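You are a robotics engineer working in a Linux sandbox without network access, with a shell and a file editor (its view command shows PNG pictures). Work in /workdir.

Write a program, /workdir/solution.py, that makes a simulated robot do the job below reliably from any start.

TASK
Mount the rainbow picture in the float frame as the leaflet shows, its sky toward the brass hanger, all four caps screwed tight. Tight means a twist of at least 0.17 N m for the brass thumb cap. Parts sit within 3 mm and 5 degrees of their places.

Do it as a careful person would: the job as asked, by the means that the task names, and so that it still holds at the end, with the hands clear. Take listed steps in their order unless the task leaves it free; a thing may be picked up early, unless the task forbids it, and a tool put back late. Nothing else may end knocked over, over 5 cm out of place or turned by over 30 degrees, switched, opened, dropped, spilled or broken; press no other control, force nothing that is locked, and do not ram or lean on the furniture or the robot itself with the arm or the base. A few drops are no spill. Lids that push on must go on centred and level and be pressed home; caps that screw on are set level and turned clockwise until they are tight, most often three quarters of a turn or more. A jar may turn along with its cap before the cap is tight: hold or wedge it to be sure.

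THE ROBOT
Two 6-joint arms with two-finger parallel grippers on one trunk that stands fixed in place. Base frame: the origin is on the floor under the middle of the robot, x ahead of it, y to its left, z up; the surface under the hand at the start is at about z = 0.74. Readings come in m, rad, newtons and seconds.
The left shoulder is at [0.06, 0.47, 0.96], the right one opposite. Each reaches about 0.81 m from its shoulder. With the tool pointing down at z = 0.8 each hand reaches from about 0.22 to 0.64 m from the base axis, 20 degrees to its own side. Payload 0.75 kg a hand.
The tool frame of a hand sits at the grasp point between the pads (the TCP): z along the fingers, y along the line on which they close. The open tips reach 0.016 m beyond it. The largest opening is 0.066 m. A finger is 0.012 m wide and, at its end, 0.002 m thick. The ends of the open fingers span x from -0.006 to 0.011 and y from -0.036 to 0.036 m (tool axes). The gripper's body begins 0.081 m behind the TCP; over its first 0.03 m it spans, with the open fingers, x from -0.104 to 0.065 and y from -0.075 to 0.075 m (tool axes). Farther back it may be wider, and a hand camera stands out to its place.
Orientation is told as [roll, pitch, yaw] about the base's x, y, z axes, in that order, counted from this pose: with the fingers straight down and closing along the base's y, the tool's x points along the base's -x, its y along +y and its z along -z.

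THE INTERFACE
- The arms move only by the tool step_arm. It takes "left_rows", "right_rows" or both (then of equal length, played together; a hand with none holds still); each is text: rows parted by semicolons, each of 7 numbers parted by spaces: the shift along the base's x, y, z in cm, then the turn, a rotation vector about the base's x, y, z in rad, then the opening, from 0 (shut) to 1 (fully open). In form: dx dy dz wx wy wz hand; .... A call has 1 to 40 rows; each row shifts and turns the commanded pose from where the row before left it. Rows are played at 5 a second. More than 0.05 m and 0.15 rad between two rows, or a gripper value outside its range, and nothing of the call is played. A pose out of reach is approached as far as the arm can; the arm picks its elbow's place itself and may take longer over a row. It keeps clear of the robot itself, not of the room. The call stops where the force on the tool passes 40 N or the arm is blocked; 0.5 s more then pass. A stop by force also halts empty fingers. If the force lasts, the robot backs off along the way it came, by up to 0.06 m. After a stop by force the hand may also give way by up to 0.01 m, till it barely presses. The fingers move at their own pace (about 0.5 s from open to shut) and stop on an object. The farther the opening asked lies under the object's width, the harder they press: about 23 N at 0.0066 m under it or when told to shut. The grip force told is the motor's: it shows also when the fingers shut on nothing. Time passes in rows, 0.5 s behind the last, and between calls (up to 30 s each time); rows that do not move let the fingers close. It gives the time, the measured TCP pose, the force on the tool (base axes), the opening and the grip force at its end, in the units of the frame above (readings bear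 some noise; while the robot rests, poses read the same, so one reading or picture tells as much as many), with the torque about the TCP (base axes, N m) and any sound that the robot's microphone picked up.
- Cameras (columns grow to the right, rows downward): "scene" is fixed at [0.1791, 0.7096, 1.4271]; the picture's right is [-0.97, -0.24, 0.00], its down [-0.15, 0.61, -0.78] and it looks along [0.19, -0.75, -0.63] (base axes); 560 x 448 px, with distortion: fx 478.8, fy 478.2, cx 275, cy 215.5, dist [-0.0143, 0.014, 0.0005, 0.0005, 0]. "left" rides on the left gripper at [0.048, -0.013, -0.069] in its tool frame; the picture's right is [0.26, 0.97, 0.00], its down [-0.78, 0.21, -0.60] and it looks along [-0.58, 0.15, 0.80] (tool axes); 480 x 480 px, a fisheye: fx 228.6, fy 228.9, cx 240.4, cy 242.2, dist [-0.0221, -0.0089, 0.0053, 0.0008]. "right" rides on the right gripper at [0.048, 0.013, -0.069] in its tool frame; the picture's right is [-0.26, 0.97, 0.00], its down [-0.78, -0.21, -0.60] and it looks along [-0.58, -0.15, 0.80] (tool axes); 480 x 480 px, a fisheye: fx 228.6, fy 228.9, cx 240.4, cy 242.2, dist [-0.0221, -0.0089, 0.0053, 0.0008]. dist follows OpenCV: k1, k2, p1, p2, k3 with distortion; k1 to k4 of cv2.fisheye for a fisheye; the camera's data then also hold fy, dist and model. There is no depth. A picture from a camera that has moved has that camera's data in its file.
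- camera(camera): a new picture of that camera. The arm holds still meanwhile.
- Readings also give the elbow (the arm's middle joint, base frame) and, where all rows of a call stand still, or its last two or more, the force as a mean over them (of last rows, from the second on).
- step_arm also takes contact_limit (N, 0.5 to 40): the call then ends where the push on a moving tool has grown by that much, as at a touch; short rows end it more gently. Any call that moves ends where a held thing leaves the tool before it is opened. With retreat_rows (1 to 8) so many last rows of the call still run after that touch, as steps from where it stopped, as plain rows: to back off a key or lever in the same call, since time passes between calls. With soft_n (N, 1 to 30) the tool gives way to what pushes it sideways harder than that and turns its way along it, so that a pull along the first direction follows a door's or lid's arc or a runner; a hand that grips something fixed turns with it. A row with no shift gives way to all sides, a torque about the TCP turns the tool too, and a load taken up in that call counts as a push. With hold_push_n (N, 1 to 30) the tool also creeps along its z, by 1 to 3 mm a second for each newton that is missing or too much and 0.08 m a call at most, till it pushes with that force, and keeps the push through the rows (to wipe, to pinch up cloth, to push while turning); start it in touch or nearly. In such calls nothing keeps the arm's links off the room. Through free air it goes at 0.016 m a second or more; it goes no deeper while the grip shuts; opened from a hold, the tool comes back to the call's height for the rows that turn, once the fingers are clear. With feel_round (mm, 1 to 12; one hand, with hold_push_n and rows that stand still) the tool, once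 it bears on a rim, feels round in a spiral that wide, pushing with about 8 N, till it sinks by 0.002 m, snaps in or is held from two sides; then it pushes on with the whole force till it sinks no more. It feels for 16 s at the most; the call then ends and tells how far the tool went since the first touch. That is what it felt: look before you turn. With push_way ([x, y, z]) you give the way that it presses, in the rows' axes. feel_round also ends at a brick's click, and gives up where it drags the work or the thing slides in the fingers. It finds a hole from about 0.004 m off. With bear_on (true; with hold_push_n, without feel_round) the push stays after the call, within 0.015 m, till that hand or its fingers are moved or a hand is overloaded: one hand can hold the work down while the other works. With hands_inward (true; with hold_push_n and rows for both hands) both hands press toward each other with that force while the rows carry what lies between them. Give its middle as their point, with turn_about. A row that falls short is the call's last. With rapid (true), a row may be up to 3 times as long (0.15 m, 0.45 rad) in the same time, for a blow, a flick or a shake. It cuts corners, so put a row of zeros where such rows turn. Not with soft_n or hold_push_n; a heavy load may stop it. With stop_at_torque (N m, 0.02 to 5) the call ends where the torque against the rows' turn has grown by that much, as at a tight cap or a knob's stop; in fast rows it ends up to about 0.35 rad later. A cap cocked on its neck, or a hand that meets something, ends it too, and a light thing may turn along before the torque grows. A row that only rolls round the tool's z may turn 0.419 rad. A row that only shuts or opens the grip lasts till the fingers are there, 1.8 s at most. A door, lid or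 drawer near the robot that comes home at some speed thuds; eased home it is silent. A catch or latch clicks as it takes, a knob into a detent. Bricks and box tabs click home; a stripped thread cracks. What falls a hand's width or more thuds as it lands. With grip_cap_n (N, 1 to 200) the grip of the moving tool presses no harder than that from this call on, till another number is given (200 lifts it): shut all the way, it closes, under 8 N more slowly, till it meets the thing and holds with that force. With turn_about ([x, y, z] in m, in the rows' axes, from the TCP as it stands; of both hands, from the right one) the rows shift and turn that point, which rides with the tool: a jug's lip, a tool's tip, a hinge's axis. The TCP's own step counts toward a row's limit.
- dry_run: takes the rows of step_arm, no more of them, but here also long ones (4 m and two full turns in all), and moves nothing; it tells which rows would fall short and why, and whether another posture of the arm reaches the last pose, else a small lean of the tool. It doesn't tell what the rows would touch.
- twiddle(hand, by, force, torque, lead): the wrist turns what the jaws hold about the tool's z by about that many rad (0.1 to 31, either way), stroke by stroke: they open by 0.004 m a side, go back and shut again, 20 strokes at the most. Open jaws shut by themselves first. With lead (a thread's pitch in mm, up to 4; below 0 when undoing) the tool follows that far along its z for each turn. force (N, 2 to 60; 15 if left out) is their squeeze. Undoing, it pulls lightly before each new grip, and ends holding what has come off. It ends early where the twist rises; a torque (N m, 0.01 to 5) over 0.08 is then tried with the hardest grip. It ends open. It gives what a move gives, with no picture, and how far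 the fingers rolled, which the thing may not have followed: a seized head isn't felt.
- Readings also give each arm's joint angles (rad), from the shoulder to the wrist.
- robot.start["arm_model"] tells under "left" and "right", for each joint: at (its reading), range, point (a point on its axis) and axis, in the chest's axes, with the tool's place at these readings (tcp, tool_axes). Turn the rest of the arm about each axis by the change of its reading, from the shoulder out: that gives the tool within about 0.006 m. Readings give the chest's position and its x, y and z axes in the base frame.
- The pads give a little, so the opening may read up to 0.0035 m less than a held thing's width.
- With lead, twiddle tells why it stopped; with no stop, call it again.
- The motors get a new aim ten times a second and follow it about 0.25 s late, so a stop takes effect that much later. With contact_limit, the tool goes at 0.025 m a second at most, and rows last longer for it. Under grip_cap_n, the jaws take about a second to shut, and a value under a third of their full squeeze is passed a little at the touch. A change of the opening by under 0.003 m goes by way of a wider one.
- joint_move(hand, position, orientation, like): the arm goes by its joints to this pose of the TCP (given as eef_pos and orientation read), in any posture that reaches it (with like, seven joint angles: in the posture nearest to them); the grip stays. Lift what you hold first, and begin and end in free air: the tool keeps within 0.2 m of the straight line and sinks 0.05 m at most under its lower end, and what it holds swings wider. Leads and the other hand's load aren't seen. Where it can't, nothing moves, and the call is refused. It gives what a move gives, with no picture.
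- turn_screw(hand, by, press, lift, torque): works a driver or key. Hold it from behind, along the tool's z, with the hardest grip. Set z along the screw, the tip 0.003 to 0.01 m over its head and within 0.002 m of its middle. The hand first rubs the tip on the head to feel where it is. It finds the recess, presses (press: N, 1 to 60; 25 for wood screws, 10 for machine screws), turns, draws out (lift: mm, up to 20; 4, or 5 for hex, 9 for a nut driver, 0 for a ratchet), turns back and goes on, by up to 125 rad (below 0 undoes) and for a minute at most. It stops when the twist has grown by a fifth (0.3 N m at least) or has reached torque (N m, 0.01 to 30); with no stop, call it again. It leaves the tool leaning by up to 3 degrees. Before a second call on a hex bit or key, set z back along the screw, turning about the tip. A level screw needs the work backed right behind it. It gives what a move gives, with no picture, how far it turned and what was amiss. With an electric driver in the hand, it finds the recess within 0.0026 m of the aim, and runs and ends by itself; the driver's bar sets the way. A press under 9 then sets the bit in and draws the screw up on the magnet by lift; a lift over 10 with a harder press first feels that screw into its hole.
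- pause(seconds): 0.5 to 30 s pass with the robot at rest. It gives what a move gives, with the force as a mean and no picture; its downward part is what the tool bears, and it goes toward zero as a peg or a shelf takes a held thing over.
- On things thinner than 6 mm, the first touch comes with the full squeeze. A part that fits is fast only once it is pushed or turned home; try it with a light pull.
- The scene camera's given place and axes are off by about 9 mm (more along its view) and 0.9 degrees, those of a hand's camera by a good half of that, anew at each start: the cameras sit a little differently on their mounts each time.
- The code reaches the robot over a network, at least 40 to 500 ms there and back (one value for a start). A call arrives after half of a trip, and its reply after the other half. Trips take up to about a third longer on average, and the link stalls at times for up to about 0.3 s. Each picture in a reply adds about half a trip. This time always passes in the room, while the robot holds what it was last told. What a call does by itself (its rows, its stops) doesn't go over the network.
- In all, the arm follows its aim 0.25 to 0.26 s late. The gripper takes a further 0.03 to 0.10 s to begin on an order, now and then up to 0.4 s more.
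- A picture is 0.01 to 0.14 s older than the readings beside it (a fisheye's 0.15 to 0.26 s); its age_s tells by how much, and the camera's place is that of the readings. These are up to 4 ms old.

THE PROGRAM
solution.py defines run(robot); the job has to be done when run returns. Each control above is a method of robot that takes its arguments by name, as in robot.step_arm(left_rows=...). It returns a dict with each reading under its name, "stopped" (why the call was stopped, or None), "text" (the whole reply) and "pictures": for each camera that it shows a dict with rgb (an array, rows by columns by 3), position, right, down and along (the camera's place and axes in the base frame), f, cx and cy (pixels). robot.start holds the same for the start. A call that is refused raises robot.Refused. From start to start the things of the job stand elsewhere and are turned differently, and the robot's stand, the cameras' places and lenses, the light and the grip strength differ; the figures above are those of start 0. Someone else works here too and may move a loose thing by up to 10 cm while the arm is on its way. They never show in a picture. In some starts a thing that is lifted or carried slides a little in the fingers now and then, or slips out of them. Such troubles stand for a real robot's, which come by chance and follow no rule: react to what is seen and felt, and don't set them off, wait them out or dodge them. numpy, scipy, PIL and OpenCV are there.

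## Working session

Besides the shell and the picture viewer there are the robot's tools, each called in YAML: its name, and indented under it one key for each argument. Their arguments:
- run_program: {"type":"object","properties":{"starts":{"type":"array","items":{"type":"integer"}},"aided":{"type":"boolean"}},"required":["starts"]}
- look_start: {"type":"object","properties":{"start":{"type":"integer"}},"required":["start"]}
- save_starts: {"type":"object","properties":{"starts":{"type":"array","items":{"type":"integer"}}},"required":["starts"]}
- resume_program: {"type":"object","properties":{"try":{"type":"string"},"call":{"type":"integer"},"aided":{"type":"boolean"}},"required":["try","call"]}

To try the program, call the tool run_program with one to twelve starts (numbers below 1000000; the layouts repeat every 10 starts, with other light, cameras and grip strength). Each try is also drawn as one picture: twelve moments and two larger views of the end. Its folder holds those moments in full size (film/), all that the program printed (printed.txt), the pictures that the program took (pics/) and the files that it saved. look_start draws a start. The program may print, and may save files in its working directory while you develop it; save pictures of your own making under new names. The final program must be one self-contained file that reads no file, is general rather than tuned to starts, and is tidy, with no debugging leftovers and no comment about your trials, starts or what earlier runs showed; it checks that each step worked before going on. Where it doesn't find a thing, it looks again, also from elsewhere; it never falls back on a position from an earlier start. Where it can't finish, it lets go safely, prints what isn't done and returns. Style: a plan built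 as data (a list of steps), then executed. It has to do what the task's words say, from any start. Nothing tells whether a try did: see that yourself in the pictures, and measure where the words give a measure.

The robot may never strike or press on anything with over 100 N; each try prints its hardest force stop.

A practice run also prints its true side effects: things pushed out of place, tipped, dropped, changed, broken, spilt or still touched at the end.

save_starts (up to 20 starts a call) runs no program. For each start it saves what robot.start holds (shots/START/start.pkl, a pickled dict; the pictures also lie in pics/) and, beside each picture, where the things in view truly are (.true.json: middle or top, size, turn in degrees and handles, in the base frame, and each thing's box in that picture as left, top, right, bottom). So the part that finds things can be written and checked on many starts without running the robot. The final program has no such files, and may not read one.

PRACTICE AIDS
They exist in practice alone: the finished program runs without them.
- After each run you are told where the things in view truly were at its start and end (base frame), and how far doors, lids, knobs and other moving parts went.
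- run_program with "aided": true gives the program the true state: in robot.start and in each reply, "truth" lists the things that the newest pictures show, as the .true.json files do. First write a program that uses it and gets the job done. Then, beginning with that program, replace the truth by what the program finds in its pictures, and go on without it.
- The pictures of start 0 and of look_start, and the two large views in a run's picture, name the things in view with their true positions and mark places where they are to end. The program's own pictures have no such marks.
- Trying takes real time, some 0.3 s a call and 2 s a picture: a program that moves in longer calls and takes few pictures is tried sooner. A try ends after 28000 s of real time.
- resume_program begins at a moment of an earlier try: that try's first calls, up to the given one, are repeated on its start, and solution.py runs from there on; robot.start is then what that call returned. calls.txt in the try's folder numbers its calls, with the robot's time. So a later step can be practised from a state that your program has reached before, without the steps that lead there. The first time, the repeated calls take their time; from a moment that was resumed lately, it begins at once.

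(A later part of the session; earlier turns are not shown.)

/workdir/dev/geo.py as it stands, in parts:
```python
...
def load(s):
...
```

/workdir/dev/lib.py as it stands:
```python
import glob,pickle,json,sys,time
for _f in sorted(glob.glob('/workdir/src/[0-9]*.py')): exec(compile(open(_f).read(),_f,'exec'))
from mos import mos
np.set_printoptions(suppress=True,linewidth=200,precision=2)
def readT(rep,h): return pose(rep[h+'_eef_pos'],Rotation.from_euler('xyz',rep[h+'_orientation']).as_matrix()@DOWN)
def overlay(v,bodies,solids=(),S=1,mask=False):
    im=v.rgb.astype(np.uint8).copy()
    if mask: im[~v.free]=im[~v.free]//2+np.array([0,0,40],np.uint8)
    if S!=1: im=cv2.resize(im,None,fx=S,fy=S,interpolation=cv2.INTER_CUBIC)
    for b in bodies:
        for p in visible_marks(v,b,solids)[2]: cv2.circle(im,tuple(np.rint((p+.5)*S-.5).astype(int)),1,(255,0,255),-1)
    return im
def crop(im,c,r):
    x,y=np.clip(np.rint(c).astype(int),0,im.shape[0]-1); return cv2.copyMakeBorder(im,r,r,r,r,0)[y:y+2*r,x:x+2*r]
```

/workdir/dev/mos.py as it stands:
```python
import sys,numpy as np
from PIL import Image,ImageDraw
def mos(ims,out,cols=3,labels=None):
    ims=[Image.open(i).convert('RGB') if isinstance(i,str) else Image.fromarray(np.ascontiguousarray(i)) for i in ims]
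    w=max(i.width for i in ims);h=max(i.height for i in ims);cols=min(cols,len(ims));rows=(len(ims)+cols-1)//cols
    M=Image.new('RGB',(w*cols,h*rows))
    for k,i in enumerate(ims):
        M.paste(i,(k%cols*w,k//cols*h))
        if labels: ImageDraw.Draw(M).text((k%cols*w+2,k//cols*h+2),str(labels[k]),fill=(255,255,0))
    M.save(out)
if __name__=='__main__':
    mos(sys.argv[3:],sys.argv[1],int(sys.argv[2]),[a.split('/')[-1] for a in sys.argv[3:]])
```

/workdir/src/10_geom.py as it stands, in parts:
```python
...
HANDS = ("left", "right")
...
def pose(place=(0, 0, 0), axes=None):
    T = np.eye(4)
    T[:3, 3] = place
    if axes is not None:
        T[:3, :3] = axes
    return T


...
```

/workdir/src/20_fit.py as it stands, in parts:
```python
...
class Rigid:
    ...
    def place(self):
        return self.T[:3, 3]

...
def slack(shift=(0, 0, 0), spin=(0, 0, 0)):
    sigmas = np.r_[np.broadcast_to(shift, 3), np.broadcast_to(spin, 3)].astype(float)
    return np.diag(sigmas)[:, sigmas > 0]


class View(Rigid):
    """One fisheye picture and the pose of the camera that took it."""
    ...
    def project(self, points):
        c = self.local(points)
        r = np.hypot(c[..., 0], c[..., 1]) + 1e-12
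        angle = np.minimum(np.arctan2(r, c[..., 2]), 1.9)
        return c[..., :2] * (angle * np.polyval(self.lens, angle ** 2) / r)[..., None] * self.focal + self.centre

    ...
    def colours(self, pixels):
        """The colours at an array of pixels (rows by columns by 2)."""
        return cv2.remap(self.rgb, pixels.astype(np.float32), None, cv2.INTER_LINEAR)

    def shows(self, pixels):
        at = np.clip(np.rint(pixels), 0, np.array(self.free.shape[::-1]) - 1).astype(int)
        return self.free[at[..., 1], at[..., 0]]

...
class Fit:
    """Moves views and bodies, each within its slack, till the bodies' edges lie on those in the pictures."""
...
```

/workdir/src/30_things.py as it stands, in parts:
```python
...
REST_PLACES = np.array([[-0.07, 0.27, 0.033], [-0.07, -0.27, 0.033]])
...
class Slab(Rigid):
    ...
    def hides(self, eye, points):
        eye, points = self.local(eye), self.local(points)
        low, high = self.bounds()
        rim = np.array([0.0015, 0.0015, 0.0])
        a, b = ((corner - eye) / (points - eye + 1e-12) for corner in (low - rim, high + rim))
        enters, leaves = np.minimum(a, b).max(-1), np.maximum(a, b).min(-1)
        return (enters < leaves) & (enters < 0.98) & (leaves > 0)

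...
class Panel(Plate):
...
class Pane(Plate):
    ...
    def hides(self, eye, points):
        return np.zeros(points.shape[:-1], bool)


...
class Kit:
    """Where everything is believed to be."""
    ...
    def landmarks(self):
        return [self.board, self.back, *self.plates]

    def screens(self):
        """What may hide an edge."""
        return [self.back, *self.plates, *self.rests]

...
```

run_program:
  starts: [30,31,32,33,34,35,36,37,38,9]
  aided: true

```text
start 30: the program ran to its end; ended at 69 s after 38 calls; force stops 0; side effects: none; picture: runs/009_start30/film.png
truly, at the start (base frame, m): rainbow gem panel middle [0.335, 0.215, 0.776], turned -90.0 degrees; clear acrylic pane middle [0.335, -0.325, 0.775], turned -90.0 degrees; silver spacer middle [0.365, 0.343, 0.758], turned 45.0 degrees; silver spacer middle [0.578, 0.137, 0.749], turned -42.0 degrees; silver spacer middle [0.329, 0.323, 0.758], turned -176.0 degrees; silver spacer middle [0.502, 0.24, 0.758], turned -171.0 degrees; brass thumb cap middle [0.638, -0.359, 0.748], turned -149.0 degrees; brass thumb cap middle [0.582, 0.012, 0.748], turned -77.0 degrees; brass thumb cap middle [0.518, -0.214, 0.756], turned 131.0 degrees; brass thumb cap middle [0.51, -0.349, 0.756], turned 122.0 degrees; walnut frame back middle [0.417, -0.055, 0.774], turned -90.0 degrees; frame project board middle [0.395, -0.055, 0.756], turned -90.0 degrees; pink t-shirt middle [0.564, 0.485, 0.776], its own corners (two of the hem, then the upper outer ends) [[0.557, 0.549, 0.745], [0.544, 0.517, 0.746], [0.583, 0.407, 0.745], [0.532, 0.563, 0.746]], the middle of its top edge [0.596, 0.544, 0.777], 20% lying open; float frame leaflet middle [0.74, -0.06, 0.873],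 turned -90.0 degrees; white washing basket middle [0.665, 0.49, 0.77], turned -90.0 degrees
truly, at the end (base frame, m): rainbow gem panel middle [0.335, 0.215, 0.776], turned -90.0 degrees; clear acrylic pane middle [0.335, -0.325, 0.775], turned -90.0 degrees; silver spacer middle [0.365, 0.343, 0.758], turned 45.0 degrees; silver spacer middle [0.578, 0.137, 0.749], turned -42.0 degrees; silver spacer middle [0.329, 0.323, 0.758], turned -176.0 degrees; silver spacer middle [0.502, 0.24, 0.758], turned -171.0 degrees; brass thumb cap middle [0.638, -0.359, 0.748], turned -149.0 degrees; brass thumb cap middle [0.582, 0.012, 0.748], turned -77.0 degrees; brass thumb cap middle [0.518, -0.214, 0.756], turned 131.0 degrees; brass thumb cap middle [0.51, -0.349, 0.756], turned 122.0 degrees; float frame leaflet middle [0.74, -0.06, 0.873], turned -90.0 degrees; pink t-shirt middle [0.564, 0.485, 0.776], its own corners (two of the hem, then the upper outer ends) [[0.557, 0.549, 0.745], [0.544, 0.517, 0.746], [0.583, 0.407, 0.745], [0.532, 0.563, 0.746]], the middle of its top edge [0.596, 0.544, 0.777], 20% lying open; walnut frame back middle [0.417, -0.055, 0.774], turned -90.0 degrees; white washing basket middle [0.665, 0.49, 0.77], turned -90.0 degrees; frame project board middle [0.395, -0.055, 0.756], turned -90.0 degrees

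start 31: the program ran to its end; ended at 60 s after 38 calls; force stops 0; side effects: none; picture: runs/009_start31/film.png
truly, at the start (base frame, m): rainbow gem panel middle [0.385, 0.165, 0.776], turned -90.0 degrees; clear acrylic pane middle [0.385, -0.375, 0.775], turned -90.0 degrees; silver spacer middle [0.531, 0.279, 0.758], turned 69.0 degrees; silver spacer middle [0.294, 0.132, 0.758], turned 33.0 degrees; silver spacer middle [0.441, 0.039, 0.758], turned 43.0 degrees; silver spacer middle [0.583, 0.108, 0.758], turned 76.0 degrees; brass thumb cap middle [0.295, -0.068, 0.756], turned -75.0 degrees; brass thumb cap middle [0.619, -0.219, 0.748], turned -103.0 degrees; brass thumb cap middle [0.532, -0.27, 0.756], turned -45.0 degrees; brass thumb cap middle [0.492, -0.372, 0.756], turned -10.0 degrees; walnut frame back middle [0.467, -0.105, 0.774], turned -90.0 degrees; frame project board middle [0.445, -0.105, 0.756], turned -90.0 degrees
truly, at the end (base frame, m): rainbow gem panel middle [0.385, 0.165, 0.776], turned -90.0 degrees; clear acrylic pane middle [0.385, -0.375, 0.775], turned -90.0 degrees; silver spacer middle [0.531, 0.279, 0.758], turned 69.0 degrees; silver spacer middle [0.441, 0.039, 0.758], turned 43.0 degrees; silver spacer middle [0.583, 0.108, 0.758], turned 76.0 degrees; brass thumb cap middle [0.295, -0.068, 0.756], turned -75.0 degrees; brass thumb cap middle [0.619, -0.219, 0.748], turned -103.0 degrees; brass thumb cap middle [0.532, -0.27, 0.756], turned -45.0 degrees; brass thumb cap middle [0.492, -0.372, 0.756], turned -10.0 degrees; float frame leaflet middle [0.759, -0.086, 0.873], turned -94.0 degrees; walnut frame back middle [0.467, -0.105, 0.774], turned -90.0 degrees; frame project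 board middle [0.445, -0.105, 0.756], turned -90.0 degrees; pink t-shirt middle [0.614, 0.435, 0.776], its own corners (two of the hem, then the upper outer ends) [[0.607, 0.499, 0.745], [0.594, 0.467, 0.746], [0.633, 0.357, 0.745], [0.582, 0.513, 0.746]], the middle of its top edge [0.646, 0.494, 0.777], 20% lying open; white washing basket middle [0.715, 0.44, 0.77], turned -90.0 degrees

start 32: the program ran to its end; ended at 59 s after 38 calls; force stops 0; side effects: none; picture: runs/009_start32/film.png
truly, at the start (base frame, m): rainbow gem panel middle [0.335, 0.215, 0.776], turned -90.0 degrees; clear acrylic pane middle [0.335, -0.325, 0.775], turned -90.0 degrees; silver spacer middle [0.573, 0.183, 0.749], turned 45.0 degrees; silver spacer middle [0.272, 0.084, 0.758], turned -119.0 degrees; silver spacer middle [0.425, 0.23, 0.758], turned 121.0 degrees; silver spacer middle [0.262, -0.105, 0.758], turned -35.0 degrees; brass thumb cap middle [0.543, -0.261, 0.756], turned -19.0 degrees; brass thumb cap middle [0.527, -0.47, 0.752], turned -178.0 degrees; brass thumb cap middle [0.264, -0.179, 0.756], turned 9.0 degrees; brass thumb cap middle [0.429, -0.489, 0.748], turned 33.0 degrees; walnut frame back middle [0.417, -0.055, 0.774], turned -90.0 degrees; frame project board middle [0.395, -0.055, 0.756], turned -90.0 degrees
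truly, at the end (base frame, m): rainbow gem panel middle [0.335, 0.215, 0.776], turned -90.0 degrees; clear acrylic pane middle [0.335, -0.325, 0.775], turned -90.0 degrees; silver spacer middle [0.573, 0.183, 0.749], turned 45.0 degrees; silver spacer middle [0.272, 0.084, 0.758], turned -119.0 degrees; silver spacer middle [0.425, 0.23, 0.758], turned 121.0 degrees; silver spacer middle [0.262, -0.105, 0.758], turned -35.0 degrees; brass thumb cap middle [0.543, -0.261, 0.756], turned -19.0 degrees; brass thumb cap middle [0.527, -0.47, 0.752], turned -178.0 degrees; brass thumb cap middle [0.264, -0.179, 0.756], turned 9.0 degrees; brass thumb cap middle [0.429, -0.489, 0.748], turned 33.0 degrees; walnut frame back middle [0.417, -0.055, 0.774], turned -90.0 degrees; frame project board middle [0.395, -0.055, 0.756], turned -90.0 degrees; pink t-shirt middle [0.564, 0.485, 0.776], its own corners (two of the hem, then the upper outer ends) [[0.557, 0.549, 0.745], [0.544, 0.517, 0.746], [0.583, 0.407, 0.745], [0.532, 0.563, 0.746]], the middle of its top edge [0.596, 0.544, 0.777], 20% lying open; float frame leaflet middle [0.733, 0.031, 0.873], turned -82.0 degrees; white washing basket middle [0.665, 0.49, 0.77], turned -90.0 degrees

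start 33: the program ran to its end; ended at 58 s after 38 calls; force stops 0; side effects: none; picture: runs/009_start33/film.png
truly, at the start (base frame, m): rainbow gem panel middle [0.385, 0.115, 0.776], turned -90.0 degrees; clear acrylic pane middle [0.385, -0.425, 0.775], turned -90.0 degrees; silver spacer middle [0.315, -0.019, 0.758], turned -101.0 degrees; silver spacer middle [0.626, 0.073, 0.749], turned 128.0 degrees; silver spacer middle [0.324, -0.102, 0.758], turned -130.0 degrees; silver spacer middle [0.288, 0.072, 0.758], turned 83.0 degrees; brass thumb cap middle [0.502, -0.31, 0.756], turned -79.0 degrees; brass thumb cap middle [0.618, -0.274, 0.748], turned -167.0 degrees; brass thumb cap middle [0.501, -0.368, 0.756], turned 4.0 degrees; brass thumb cap middle [0.456, -0.3, 0.756], turned 6.0 degrees; walnut frame back middle [0.467, -0.155, 0.774], turned -90.0 degrees; frame project board middle [0.445, -0.155, 0.756], turned -90.0 degrees; float frame leaflet middle [0.77, -0.103, 0.873], turned -94.0 degrees
truly, at the end (base frame, m): rainbow gem panel middle [0.385, 0.115, 0.776], turned -90.0 degrees; clear acrylic pane middle [0.385, -0.425, 0.775], turned -90.0 degrees; silver spacer middle [0.626, 0.073, 0.749], turned 128.0 degrees; silver spacer middle [0.324, -0.102, 0.758], turned -130.0 degrees; brass thumb cap middle [0.502, -0.31, 0.756], turned -79.0 degrees; brass thumb cap middle [0.618, -0.274, 0.748], turned -167.0 degrees; brass thumb cap middle [0.501, -0.368, 0.756], turned 4.0 degrees; brass thumb cap middle [0.456, -0.3, 0.756], turned 6.0 degrees; float frame leaflet middle [0.77, -0.103, 0.873], turned -94.0 degrees; walnut frame back middle [0.467, -0.155, 0.774], turned -90.0 degrees; frame project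 board middle [0.445, -0.155, 0.756], turned -90.0 degrees; pink t-shirt middle [0.614, 0.385, 0.776], its own corners (two of the hem, then the upper outer ends) [[0.607, 0.449, 0.745], [0.594, 0.417, 0.746], [0.633, 0.307, 0.745], [0.582, 0.463, 0.746]], the middle of its top edge [0.646, 0.444, 0.777], 20% lying open; white washing basket middle [0.715, 0.39, 0.77], turned -90.0 degrees

start 34: the program ran to its end; ended at 61 s after 38 calls; force stops 0; side effects: none; picture: runs/009_start34/film.png
truly, at the start (base frame, m): rainbow gem panel middle [0.435, 0.165, 0.776], turned -90.0 degrees; clear acrylic pane middle [0.435, -0.375, 0.775], turned -90.0 degrees; silver spacer middle [0.675, 0.216, 0.748], turned -79.0 degrees; silver spacer middle [0.636, 0.101, 0.758], turned 81.0 degrees; silver spacer middle [0.691, -0.169, 0.748], turned -89.0 degrees; silver spacer middle [0.349, 0.193, 0.758], turned -8.0 degrees; brass thumb cap middle [0.616, -0.382, 0.756], turned -53.0 degrees; brass thumb cap middle [0.362, -0.13, 0.756], turned 175.0 degrees; brass thumb cap middle [0.53, -0.436, 0.756], turned 124.0 degrees; brass thumb cap middle [0.614, -0.435, 0.756], turned -131.0 degrees; walnut frame back middle [0.517, -0.105, 0.774], turned -90.0 degrees; frame project board middle [0.495, -0.105, 0.756], turned -90.0 degrees
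truly, at the end (base frame, m): rainbow gem panel middle [0.435, 0.165, 0.776], turned -90.0 degrees; clear acrylic pane middle [0.435, -0.375, 0.775], turned -90.0 degrees; silver spacer middle [0.675, 0.216, 0.748], turned -79.0 degrees; silver spacer middle [0.636, 0.101, 0.758], turned 81.0 degrees; silver spacer middle [0.691, -0.169, 0.748], turned -89.0 degrees; silver spacer middle [0.349, 0.193, 0.758], turned -8.0 degrees; brass thumb cap middle [0.616, -0.382, 0.756], turned -53.0 degrees; brass thumb cap middle [0.362, -0.13, 0.756], turned 175.0 degrees; brass thumb cap middle [0.53, -0.436, 0.756], turned 124.0 degrees; brass thumb cap middle [0.614, -0.435, 0.756], turned -131.0 degrees; float frame leaflet middle [0.818, -0.08, 0.873], turned -95.0 degrees; walnut frame back middle [0.517, -0.105, 0.774], turned -90.0 degrees; frame project board middle [0.495, -0.105, 0.756], turned -90.0 degrees; pink t-shirt middle [0.664, 0.435, 0.776], its own corners (two of the hem, then the upper outer ends) [[0.657, 0.499, 0.745], [0.644, 0.467, 0.746], [0.683, 0.357, 0.745], [0.632, 0.513, 0.746]], the middle of its top edge [0.696, 0.494, 0.777], 20% lying open

start 35: the program ran to its end; ended at 64 s after 38 calls; force stops 0; side effects: none; picture: runs/009_start35/film.png
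truly, at the start (base frame, m): rainbow gem panel middle [0.385, 0.215, 0.776], turned -90.0 degrees; clear acrylic pane middle [0.385, -0.325, 0.775], turned -90.0 degrees; silver spacer middle [0.585, 0.367, 0.748], turned -179.0 degrees; silver spacer middle [0.644, 0.182, 0.749], turned 124.0 degrees; silver spacer middle [0.603, 0.305, 0.758], turned 30.0 degrees; silver spacer middle [0.387, 0.33, 0.758], turned 49.0 degrees; brass thumb cap middle [0.292, -0.253, 0.756], turned 24.0 degrees; brass thumb cap middle [0.515, -0.382, 0.756], turned 157.0 degrees; brass thumb cap middle [0.446, -0.447, 0.756], turned -162.0 degrees; brass thumb cap middle [0.512, -0.201, 0.756], turned -18.0 degrees; walnut frame back middle [0.467, -0.055, 0.774], turned -90.0 degrees; frame project board middle [0.445, -0.055, 0.756], turned -90.0 degrees
truly, at the end (base frame, m): rainbow gem panel middle [0.385, 0.215, 0.776], turned -90.0 degrees; clear acrylic pane middle [0.385, -0.325, 0.775], turned -90.0 degrees; silver spacer middle [0.644, 0.182, 0.749], turned 124.0 degrees; silver spacer middle [0.603, 0.305, 0.758], turned 30.0 degrees; silver spacer middle [0.387, 0.33, 0.758], turned 49.0 degrees; brass thumb cap middle [0.292, -0.253, 0.756], turned 24.0 degrees; brass thumb cap middle [0.515, -0.382, 0.756], turned 157.0 degrees; brass thumb cap middle [0.446, -0.447, 0.756], turned -162.0 degrees; brass thumb cap middle [0.512, -0.201, 0.756], turned -18.0 degrees; float frame leaflet middle [0.739, -0.112, 0.873], turned -89.0 degrees; walnut frame back middle [0.467, -0.055, 0.774], turned -90.0 degrees; pink t-shirt middle [0.614, 0.485, 0.776], its own corners (two of the hem, then the upper outer ends) [[0.607, 0.549, 0.745], [0.594, 0.517, 0.746],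 [0.633, 0.407, 0.745], [0.582, 0.563, 0.746]], the middle of its top edge [0.646, 0.544, 0.777], 20% lying open; frame project board middle [0.445, -0.055, 0.756], turned -90.0 degrees; white washing basket middle [0.715, 0.49, 0.77], turned -90.0 degrees

start 36: the program ran to its end; ended at 72 s after 38 calls; force stops 0; side effects: none; picture: runs/009_start36/film.png
truly, at the start (base frame, m): rainbow gem panel middle [0.335, 0.215, 0.776], turned -90.0 degrees; clear acrylic pane middle [0.335, -0.325, 0.775], turned -90.0 degrees; silver spacer middle [0.276, 0.043, 0.758], turned 91.0 degrees; silver spacer middle [0.576, 0.326, 0.748], turned -93.0 degrees; silver spacer middle [0.575, 0.195, 0.748], turned -87.0 degrees; silver spacer middle [0.437, 0.129, 0.758], turned -66.0 degrees; brass thumb cap middle [0.273, -0.078, 0.756], turned -7.0 degrees; brass thumb cap middle [0.309, -0.205, 0.756], turned -14.0 degrees; brass thumb cap middle [0.549, -0.265, 0.756], turned -123.0 degrees; brass thumb cap middle [0.464, -0.312, 0.756], turned 170.0 degrees; walnut frame back middle [0.417, -0.055, 0.774], turned -90.0 degrees; frame project board middle [0.395, -0.055, 0.756], turned -90.0 degrees; float frame leaflet middle [0.726, -0.166, 0.873], turned -83.0 degrees
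truly, at the end (base frame, m): rainbow gem panel middle [0.335, 0.215, 0.776], turned -90.0 degrees; clear acrylic pane middle [0.335, -0.325, 0.775], turned -90.0 degrees; silver spacer middle [0.276, 0.043, 0.758], turned 91.0 degrees; silver spacer middle [0.576, 0.326, 0.748], turned -93.0 degrees; silver spacer middle [0.575, 0.195, 0.748], turned -87.0 degrees; silver spacer middle [0.437, 0.129, 0.758], turned -66.0 degrees; brass thumb cap middle [0.273, -0.078, 0.756], turned -7.0 degrees; brass thumb cap middle [0.309, -0.205, 0.756], turned -14.0 degrees; brass thumb cap middle [0.549, -0.265, 0.756], turned -123.0 degrees; brass thumb cap middle [0.464, -0.312, 0.756], turned 170.0 degrees; float frame leaflet middle [0.726, -0.166, 0.873], turned -83.0 degrees; walnut frame back middle [0.417, -0.055, 0.774], turned -90.0 degrees; frame project board middle [0.395, -0.055, 0.756], turned -90.0 degrees; pink t-shirt middle [0.564, 0.485, 0.776], its own corners (two of the hem, then the upper outer ends) [[0.557, 0.549, 0.745], [0.544, 0.517, 0.746], [0.582, 0.407, 0.745], [0.532, 0.563, 0.746]], the middle of its top edge [0.596, 0.545, 0.777], 20% lying open; white washing basket middle [0.665, 0.49, 0.77], turned -90.0 degrees

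start 37: the program ran to its end; ended at 71 s after 38 calls; force stops 0; side effects: none; picture: runs/009_start37/film.png
truly, at the start (base frame, m): rainbow gem panel middle [0.335, 0.215, 0.776], turned -90.0 degrees; clear acrylic pane middle [0.335, -0.325, 0.775], turned -90.0 degrees; silver spacer middle [0.524, 0.338, 0.758], turned -41.0 degrees; silver spacer middle [0.518, 0.209, 0.758], turned -108.0 degrees; silver spacer middle [0.57, 0.257, 0.749], turned -122.0 degrees; silver spacer middle [0.438, 0.288, 0.758], turned 146.0 degrees; brass thumb cap middle [0.486, -0.199, 0.756], turned 100.0 degrees; brass thumb cap middle [0.439, -0.328, 0.756], turned -86.0 degrees; brass thumb cap middle [0.457, -0.45, 0.756], turned 121.0 degrees; brass thumb cap middle [0.538, -0.315, 0.756], turned -156.0 degrees; walnut frame back middle [0.417, -0.055, 0.774], turned -90.0 degrees; frame project board middle [0.395, -0.055, 0.756], turned -90.0 degrees; float frame leaflet middle [0.718, -0.029, 0.873], turned -99.0 degrees; pink t-shirt middle [0.564, 0.485, 0.776], its own corners (two of the hem, then the upper outer ends) [[0.557, 0.549, 0.745], [0.544, 0.517, 0.746], [0.583, 0.407, 0.745], [0.532, 0.563, 0.746]], the middle of its top edge [0.596, 0.544, 0.777], 20% lying open
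truly, at the end (base frame, m): rainbow gem panel middle [0.335, 0.215, 0.776], turned -90.0 degrees; clear acrylic pane middle [0.335, -0.325, 0.775], turned -90.0 degrees; silver spacer middle [0.524, 0.338, 0.758], turned -41.0 degrees; silver spacer middle [0.518, 0.209, 0.758], turned -108.0 degrees; silver spacer middle [0.57, 0.257, 0.749], turned -122.0 degrees; silver spacer middle [0.438, 0.288, 0.758], turned 146.0 degrees; brass thumb cap middle [0.486, -0.199, 0.756], turned 100.0 degrees; brass thumb cap middle [0.439, -0.328, 0.756], turned -86.0 degrees; brass thumb cap middle [0.457, -0.45, 0.756], turned 121.0 degrees; brass thumb cap middle [0.538, -0.315, 0.756], turned -156.0 degrees; walnut frame back middle [0.417, -0.055, 0.774], turned -90.0 degrees; float frame leaflet middle [0.718, -0.029, 0.873], turned -99.0 degrees; pink t-shirt middle [0.564, 0.485, 0.776], its own corners (two of the hem, then the upper outer ends) [[0.557, 0.549, 0.745], [0.544, 0.517, 0.746], [0.583, 0.407, 0.745], [0.532, 0.563, 0.746]], the middle of its top edge [0.596, 0.544, 0.777], 20% lying open; frame project board middle [0.395, -0.055, 0.756], turned -90.0 degrees; white washing basket middle [0.665, 0.49, 0.77], turned -90.0 degrees

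start 38: the program ran to its end; ended at 63 s after 38 calls; force stops 0; side effects: none; picture: runs/009_start38/film.png
truly, at the start (base frame, m): rainbow gem panel middle [0.435, 0.215, 0.776], turned -90.0 degrees; clear acrylic pane middle [0.435, -0.325, 0.775], turned -90.0 degrees; silver spacer middle [0.536, 0.315, 0.758], turned -100.0 degrees; silver spacer middle [0.594, 0.103, 0.758], turned -102.0 degrees; silver spacer middle [0.468, 0.366, 0.748], turned 0.0 degrees; silver spacer middle [0.355, -0.008, 0.758], turned 126.0 degrees; brass thumb cap middle [0.532, -0.199, 0.756], turned 146.0 degrees; brass thumb cap middle [0.547, -0.274, 0.756], turned -117.0 degrees; brass thumb cap middle [0.538, -0.345, 0.756], turned 18.0 degrees; brass thumb cap middle [0.671, -0.149, 0.748], turned 100.0 degrees; walnut frame back middle [0.517, -0.055, 0.774], turned -90.0 degrees; frame project board middle [0.495, -0.055, 0.756], turned -90.0 degrees
truly, at the end (base frame, m): rainbow gem panel middle [0.435, 0.215, 0.776], turned -90.0 degrees; clear acrylic pane middle [0.435, -0.325, 0.775], turned -90.0 degrees; silver spacer middle [0.594, 0.103, 0.758], turned -102.0 degrees; silver spacer middle [0.468, 0.366, 0.748], turned 0.0 degrees; silver spacer middle [0.355, -0.008, 0.758], turned 126.0 degrees; brass thumb cap middle [0.532, -0.199, 0.756], turned 146.0 degrees; brass thumb cap middle [0.547, -0.274, 0.756], turned -117.0 degrees; brass thumb cap middle [0.538, -0.345, 0.756], turned 18.0 degrees; brass thumb cap middle [0.671, -0.149, 0.748], turned 100.0 degrees; walnut frame back middle [0.517, -0.055, 0.774], turned -90.0 degrees; frame project board middle [0.495, -0.055, 0.756], turned -90.0 degrees; float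 frame leaflet middle [0.813, 0.073, 0.873], turned -94.0 degrees; pink t-shirt middle [0.664, 0.485, 0.776], its own corners (two of the hem, then the upper outer ends) [[0.657, 0.549, 0.745], [0.644, 0.517, 0.746], [0.683, 0.407, 0.745], [0.632, 0.563, 0.746]], the middle of its top edge [0.696, 0.544, 0.777], 20% lying open

start 9: the program ran to its end; ended at 59 s after 38 calls; force stops 0; side effects: none; picture: runs/009_start9/film.png
truly, at the start (base frame, m): rainbow gem panel middle [0.335, 0.215, 0.776], turned -90.0 degrees; clear acrylic pane middle [0.335, -0.325, 0.775], turned -90.0 degrees; silver spacer middle [0.546, 0.13, 0.758], turned 84.0 degrees; silver spacer middle [0.488, 0.195, 0.758], turned -134.0 degrees; silver spacer middle [0.579, 0.284, 0.748], turned 92.0 degrees; silver spacer middle [0.393, 0.102, 0.758], turned -61.0 degrees; brass thumb cap middle [0.277, -0.137, 0.756], turned -129.0 degrees; brass thumb cap middle [0.264, -0.067, 0.756], turned -21.0 degrees; brass thumb cap middle [0.286, -0.184, 0.756], turned -66.0 degrees; brass thumb cap middle [0.379, -0.445, 0.756], turned -34.0 degrees; walnut frame back middle [0.417, -0.055, 0.774], turned -90.0 degrees; frame project board middle [0.395, -0.055, 0.756], turned -90.0 degrees; float frame leaflet middle [0.726, -0.117, 0.873], turned -95.0 degrees
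truly, at the end (base frame, m): rainbow gem panel middle [0.335, 0.215, 0.776], turned -90.0 degrees; clear acrylic pane middle [0.335, -0.325, 0.775], turned -90.0 degrees; silver spacer middle [0.546, 0.13, 0.758], turned 84.0 degrees; silver spacer middle [0.488, 0.195, 0.758], turned -134.0 degrees; silver spacer middle [0.579, 0.284, 0.748], turned 92.0 degrees; brass thumb cap middle [0.286, -0.184, 0.756], turned -66.0 degrees; brass thumb cap middle [0.379, -0.445, 0.756], turned -34.0 degrees; pink t-shirt middle [0.564, 0.485, 0.776], its own corners (two of the hem, then the upper outer ends) [[0.557, 0.549, 0.745], [0.544, 0.517, 0.746], [0.583, 0.407, 0.745], [0.532, 0.563, 0.746]], the middle of its top edge [0.596, 0.544, 0.777], 20% lying open; walnut frame back middle [0.417, -0.055, 0.774], turned -90.0 degrees; white washing basket middle [0.665, 0.49, 0.77], turned -90.0 degrees; frame project board middle [0.395, -0.055, 0.756], turned -90.0 degrees
```

```bash
cd /workdir; grep -h '!!' runs/009_*/out.txt | cut -c1-200; for d in runs/009_*; do echo $(grep -E "left|right" $d/out.txt | awk '{print $3}') $(tail -1 $d/out.txt | sed 's/array//g; s/  */ /g'); done; sed 's/  */ /g' runs/009_start32/out.txt | head -12
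cat > dev/ds.py <<'E'
from lib import *
def dataset(d):
    P=pickle.load(open(d+'/log.pkl','rb')); L=P['log']; O=[np.array(t['centre'])*(1,1,0)+(.01,0,.74) for t in L[0][2]['truth'] if 'board' in t['name']][0]
    kit=Kit(); kit.plates=[Panel(pose(REST_PLACES[0])),Pane(pose(REST_PLACES[1]))]; V=[]; truth={}
    for i,h,T,free in P['extra']:
        v=View(L[i][2]['pictures'][h]); v.T=T; v.free=free; v.hand=h; v.slack=slack(.002,.005); Fit([v],kit.landmarks(),kit.screens(),(5,3)); v.slack=slack(); V.append(v)
    for n,k,r in L:
        for t in r.get('truth') or []:
            c=np.array(t['centre'])-O
            if ('spacer' in t['name'] or 'cap' in t['name']) and all(np.linalg.norm(c-k)>.005 for k in truth): truth[tuple(c)]=(t['name'].split()[-1],t['yaw'],t['tilt'])
    S=[v for h in HANDS for v in [w for w in V if w.hand==h][:5]]
    return kit,S,[v for v in V if v not in S],truth
DIRS=sorted(glob.glob('/workdir/runs/009_*'))
E
cd dev; cat > sal.py <<'E'
from ds import *
def oddness(kit,views):
    xs,ys=np.meshgrid(np.arange(.27,-.23,-.002),np.arange(.52,-.52,-.002),indexing='ij'); P=np.dstack([xs,ys,0*xs+.015])
    total,weight=0,1e-3
    for v in views:
        px=v.project(P); top=v.colours(px).astype(np.uint8); ok=v.shows(px)
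        for s in kit.screens(): ok&=~s.hides(v.place,P)
        d=np.log(top+12.)-np.log(cv2.medianBlur(top,27)+12.)
        odd=np.minimum(np.linalg.norm(d,axis=2)+3*d.std(2),.35)/.35
        r=np.linalg.norm(P-v.place,axis=2); w=ok*((v.place[2]/r)**3*(.2/r))*(v.place[2]/r>.45)
        total=total+odd*w; weight=weight+w
    return total/(weight+.05),weight
ims=[]
for d in DIRS[::2]+DIRS[-1:]:
    kit,S,C,truth=dataset(d); o,w=oddness(kit,S); im=np.dstack([np.uint8(o*255)]*3); im[w<.2,2]=120
    for c in truth: cv2.circle(im,(int((.52-c[1])/.002),int((.27-c[0])/.002)),12,(255,0,0))
    ims.append(im)
mos(ims,'a.png',3)
E
rm a.png; python3 sal.py
```

```text
0.88 0.85 0.8 0.87 0.85 0.83 0.8 0.6 0.67 0.77 0.86 0.9 0.81 0.91 0.87 0.84 0.84 0.0 38 plates [('picture', ([-69.5, 270.1, 33. ])), ('pane', ([ -69.8, -270. , 33. ]))] [0.2 0.4 0. ]
0.88 0.89 0.81 0.88 0.82 0.86 0.84 0.89 0.87 0.89 0.87 0.83 0.84 0.91 0.89 0.88 0.89 0.79 38 plates [('picture', ([-69.6, 269.9, 33. ])), ('pane', ([ -69.8, -270.3, 33. ]))] [ 0.3 -0.3 0. ]
0.84 0.88 0.79 0.9 0.83 0.83 0.89 0.83 0.83 0.72 0.71 0.87 0.83 0.85 0.81 0.72 0.75 0.71 38 plates [('picture', ([-68.5, 269.4, 33. ])), ('pane', ([ -69.5, -270.5, 33. ]))] [ 0.4 -0. 0. ]
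0.88 0.77 0.77 0.89 0.84 0.85 0.83 0.83 0.78 0.87 0.85 0.84 0.9 0.88 0.87 0.9 0.89 0.83 38 plates [('picture', ([-69.9, 269.3, 33. ])), ('pane', ([ -70.1, -270. , 33. ]))] [ 0.2 -0. 0. ]
0.82 0.81 0.8 0.84 0.86 0.89 0.81 0.7 0.85 0.87 0.8 0.89 0.86 0.84 0.85 0.81 0.82 0.66 38 plates [('picture', ([-69.3, 269.9, 33. ])), ('pane', ([ -69.7, -270. , 33. ]))] [0.7 0.2 0. ]
0.88 0.9 0.8 0.88 0.85 0.88 0.6 0.76 0.81 0.83 0.88 0.81 0.87 0.86 0.87 0.85 0.87 0.86 38 plates [('picture', ([-69.9, 269.7, 33. ])), ('pane', ([ -69.9, -269.9, 33. ]))] [0. 0.4 0. ]
0.88 0.85 0.78 0.88 0.84 0.84 0.9 0.83 0.76 0.83 0.75 0.81 0.89 0.88 0.9 0.86 0.83 0.82 38 plates [('picture', ([-69.7, 269.8, 33. ])), ('pane', ([ -70., -270., 33.]))] [0.2 0.4 0. ]
0.84 0.88 0.78 0.86 0.8 0.9 0.83 0.65 0.72 0.83 0.72 0.69 0.88 0.84 0.8 0.79 0.82 0.83 38 plates [('picture', ([-69.7, 269.8, 33. ])), ('pane', ([ -69.9, -269.7, 33. ]))] [-0.2 0.2 0. ]
0.84 0.89 0.85 0.9 0.88 0.88 0.75 0.91 0.84 0.81 0.84 0.72 0.86 0.83 0.83 0.8 0.76 0.7 38 plates [('picture', ([-69.4, 269.9, 33. ])), ('pane', ([ -69.6, -270.2, 33. ]))] [-0.2 0.2 0. ]
0.76 0.78 0.72 0.86 0.79 0.86 0.82 0.79 0.68 0.79 0.85 0.68 0.84 0.82 0.86 0.84 0.82 0.8 38 plates [('picture', ([-69.1, 269.4, 33. ])), ('pane', ([ -69.6, -269.6, 33. ]))] [0.6 0.1 0. ]
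0 plates [('picture', array([-69.1, 268.6, 33. ])), ('pane', array([ -70.3, -270.8, 33. ]))]
3 left 0.84 [-1.3 2.6 -3.3 -8.6 -4.8 1. ] [ 0.1 -0.3 0.3 -0.6 -1.7 0.1]
5 left 0.88 [ 0.3 8.1 -1.5 4.3 -3.3 0.9] [ 0. 0.5 0.9 0.9 -0.1 2.1]
7 left 0.79 [ 1.3 0.4 0. -0.1 0.1 4.2] [ 0.3 -0.4 -0.9 0.2 -0.5 -1.2]
9 left 0.9 [-0.3 -0.2 -0.3 -0.7 -1.2 -0.8] [-0.8 -0. 0.6 -0.2 0.4 -2. ]
11 left 0.83 [ 0.5 1.5 -1.6 -3.5 0.1 0.2] [-0.3 0.2 -0.3 1.8 1.4 0.6]
13 left 0.83 [ 0.3 0.4 -1.9 1. 0.1 -1. ] [-0.7 -0.2 -0.3 0.9 -1.4 -2.5]
15 left 0.89 [ 0.3 0.4 0.4 0.1 -1.1 0. ] [ 0.8 0.2 0.6 -0.3 1.2 1.5]
17 left 0.83 [-0.6 -0.3 -1. -1.7 0.8 -2. ] [ 0.4 0.2 0.9 -0.7 -1.4 2.4]
20 right 0.83 [ 3.3 1.6 2.3 -4. 5.5 -1. ] [-0.5 -0.9 -0.1 -0.6 1.4 -0.4]
22 right 0.72 [ 0.4 -1. 0.3 0.4 4.7 -2.3] [ 0.3 0.6 -0.2 0.2 -0.5 -0.6]
24 right 0.71 [ 2.7 -0.2 0.2 -4.1 -0.5 1.7] [-0. 0.6 -0.2 -1.3 0.8 1.4]
```

View /workdir/dev/a.png

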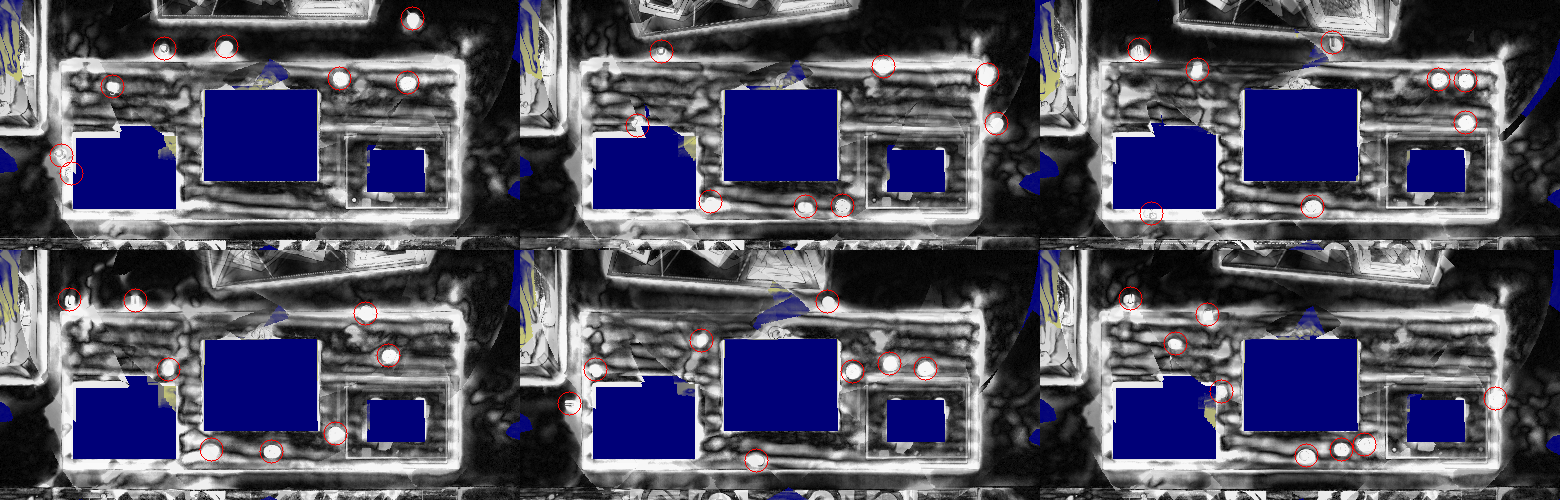

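```bash
cd /workdir/dev; cat > sal.py <<'E'
from ds import *
CELL=.0015
def roundness(kit,views,P):
    total,weight=0,0
    for v in views:
        px=v.project(P); top=cv2.GaussianBlur(np.log(v.colours(px)+12),(0,0),.7)
        r=np.linalg.norm(P-v.place,axis=2); steep=(v.place[2]-P[...,2])/r
        ok=v.shows(px)&(steep>.45)
        for s in kit.screens(): ok[ok]=~s.hides(v.place,P[ok])
        a,b=np.gradient(top,axis=(0,1)); Q=((a+1j*b)**2).sum(2); w=ok*steep**2*(.2/r)**2
        total=total+w*Q/(np.abs(Q)+.035**2); weight=weight+w
    Q=total/(weight+.05); k=np.arange(-11,12)*CELL; z=k[:,None]+1j*k; out=[]
    for radii in ((.004,.009),(.0115,)):
        ring=sum(np.exp(-.5*((np.abs(z)-r)/.0014)**2) for r in radii); K=ring*np.exp(2j*np.angle(z))/ring.sum()
        out.append(cv2.filter2D(Q.real.copy(),-1,K.real)+cv2.filter2D(Q.imag.copy(),-1,K.imag))
    return np.max(out,0),weight
ims=[]
xs,ys=np.meshgrid(np.arange(.27,-.22,-CELL),np.arange(.5,-.5,-CELL),indexing='ij')
for d in DIRS:
    kit,S,C,truth=dataset(d); t=time.time(); R=[roundness(kit,S,np.dstack([xs,ys,0*xs+z])) for z in (.012,.025)]; o=np.max([r[0] for r in R],0); w=R[1][1]
    im=np.dstack([np.uint8(np.clip(o,0,1)*255)]*3); im[w<.2,2]=120
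    pk=np.argwhere((o==ndimage.maximum_filter(o,17))&(o>.15)); pk=sorted(pk,key=lambda p:-o[tuple(p)])
    hit=[any(np.hypot(xs[tuple(p)]-c[0],ys[tuple(p)]-c[1])<.007 for c in truth) for p in pk]
    print(d[-2:],round(time.time()-t,1),len(pk),[(i,round(o[tuple(p)],2).item()) for i,p in enumerate(pk) if hit[i]],'fp',[round(o[tuple(p)],2).item() for i,p in enumerate(pk) if not hit[i]][:4])
    for c in truth: cv2.circle(im,(int((.5-c[1])/CELL),int((.27-c[0])/CELL)),14,(255,0,0))
    ims.append(im)
mos(ims[0:8:2],'a.png',2)
E
rm a.png; python3 sal.py
```

```text
30 1.5 230 [(0, 0.76), (1, 0.74), (2, 0.73), (3, 0.7), (4, 0.67), (5, 0.6), (6, 0.55), (9, 0.44)] fp [0.49, 0.45, 0.42, 0.42]
31 1.4 235 [(0, 0.8), (1, 0.78), (2, 0.77), (3, 0.76), (4, 0.75), (5, 0.73), (6, 0.69), (7, 0.66)] fp [0.49, 0.41, 0.4, 0.39]
32 1.5 220 [(0, 0.81), (1, 0.76), (2, 0.7), (3, 0.7), (4, 0.63), (5, 0.59), (6, 0.58), (21, 0.36)] fp [0.5, 0.44, 0.43, 0.4]
33 1.4 219 [(0, 0.87), (1, 0.82), (2, 0.77), (3, 0.77), (4, 0.76), (5, 0.72), (6, 0.57), (10, 0.43)] fp [0.54, 0.53, 0.46, 0.42]
34 1.4 207 [(0, 0.75), (1, 0.74), (2, 0.69), (3, 0.65), (4, 0.64), (5, 0.63)] fp [0.56, 0.51, 0.44, 0.42]
35 1.3 249 [(0, 0.8), (1, 0.75), (2, 0.74), (3, 0.67), (4, 0.64), (6, 0.5), (7, 0.47), (11, 0.41)] fp [0.52, 0.44, 0.44, 0.43]
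36 1.4 246 [(0, 0.84), (1, 0.78), (2, 0.75), (3, 0.74), (4, 0.72), (6, 0.61), (8, 0.5)] fp [0.63, 0.51, 0.44, 0.43]
37 1.4 229 [(0, 0.78), (1, 0.75), (2, 0.72), (3, 0.72), (4, 0.71), (5, 0.71), (6, 0.7), (8, 0.5)] fp [0.57, 0.46, 0.44, 0.43]
38 1.4 221 [(0, 0.82), (1, 0.81), (2, 0.76), (3, 0.74), (4, 0.73), (5, 0.73), (6, 0.71)] fp [0.55, 0.55, 0.43, 0.42]
t9 1.4 229 [(0, 0.76), (1, 0.74), (2, 0.74), (3, 0.74), (4, 0.71), (5, 0.65), (7, 0.52), (10, 0.44)] fp [0.6, 0.47, 0.46, 0.41]
```

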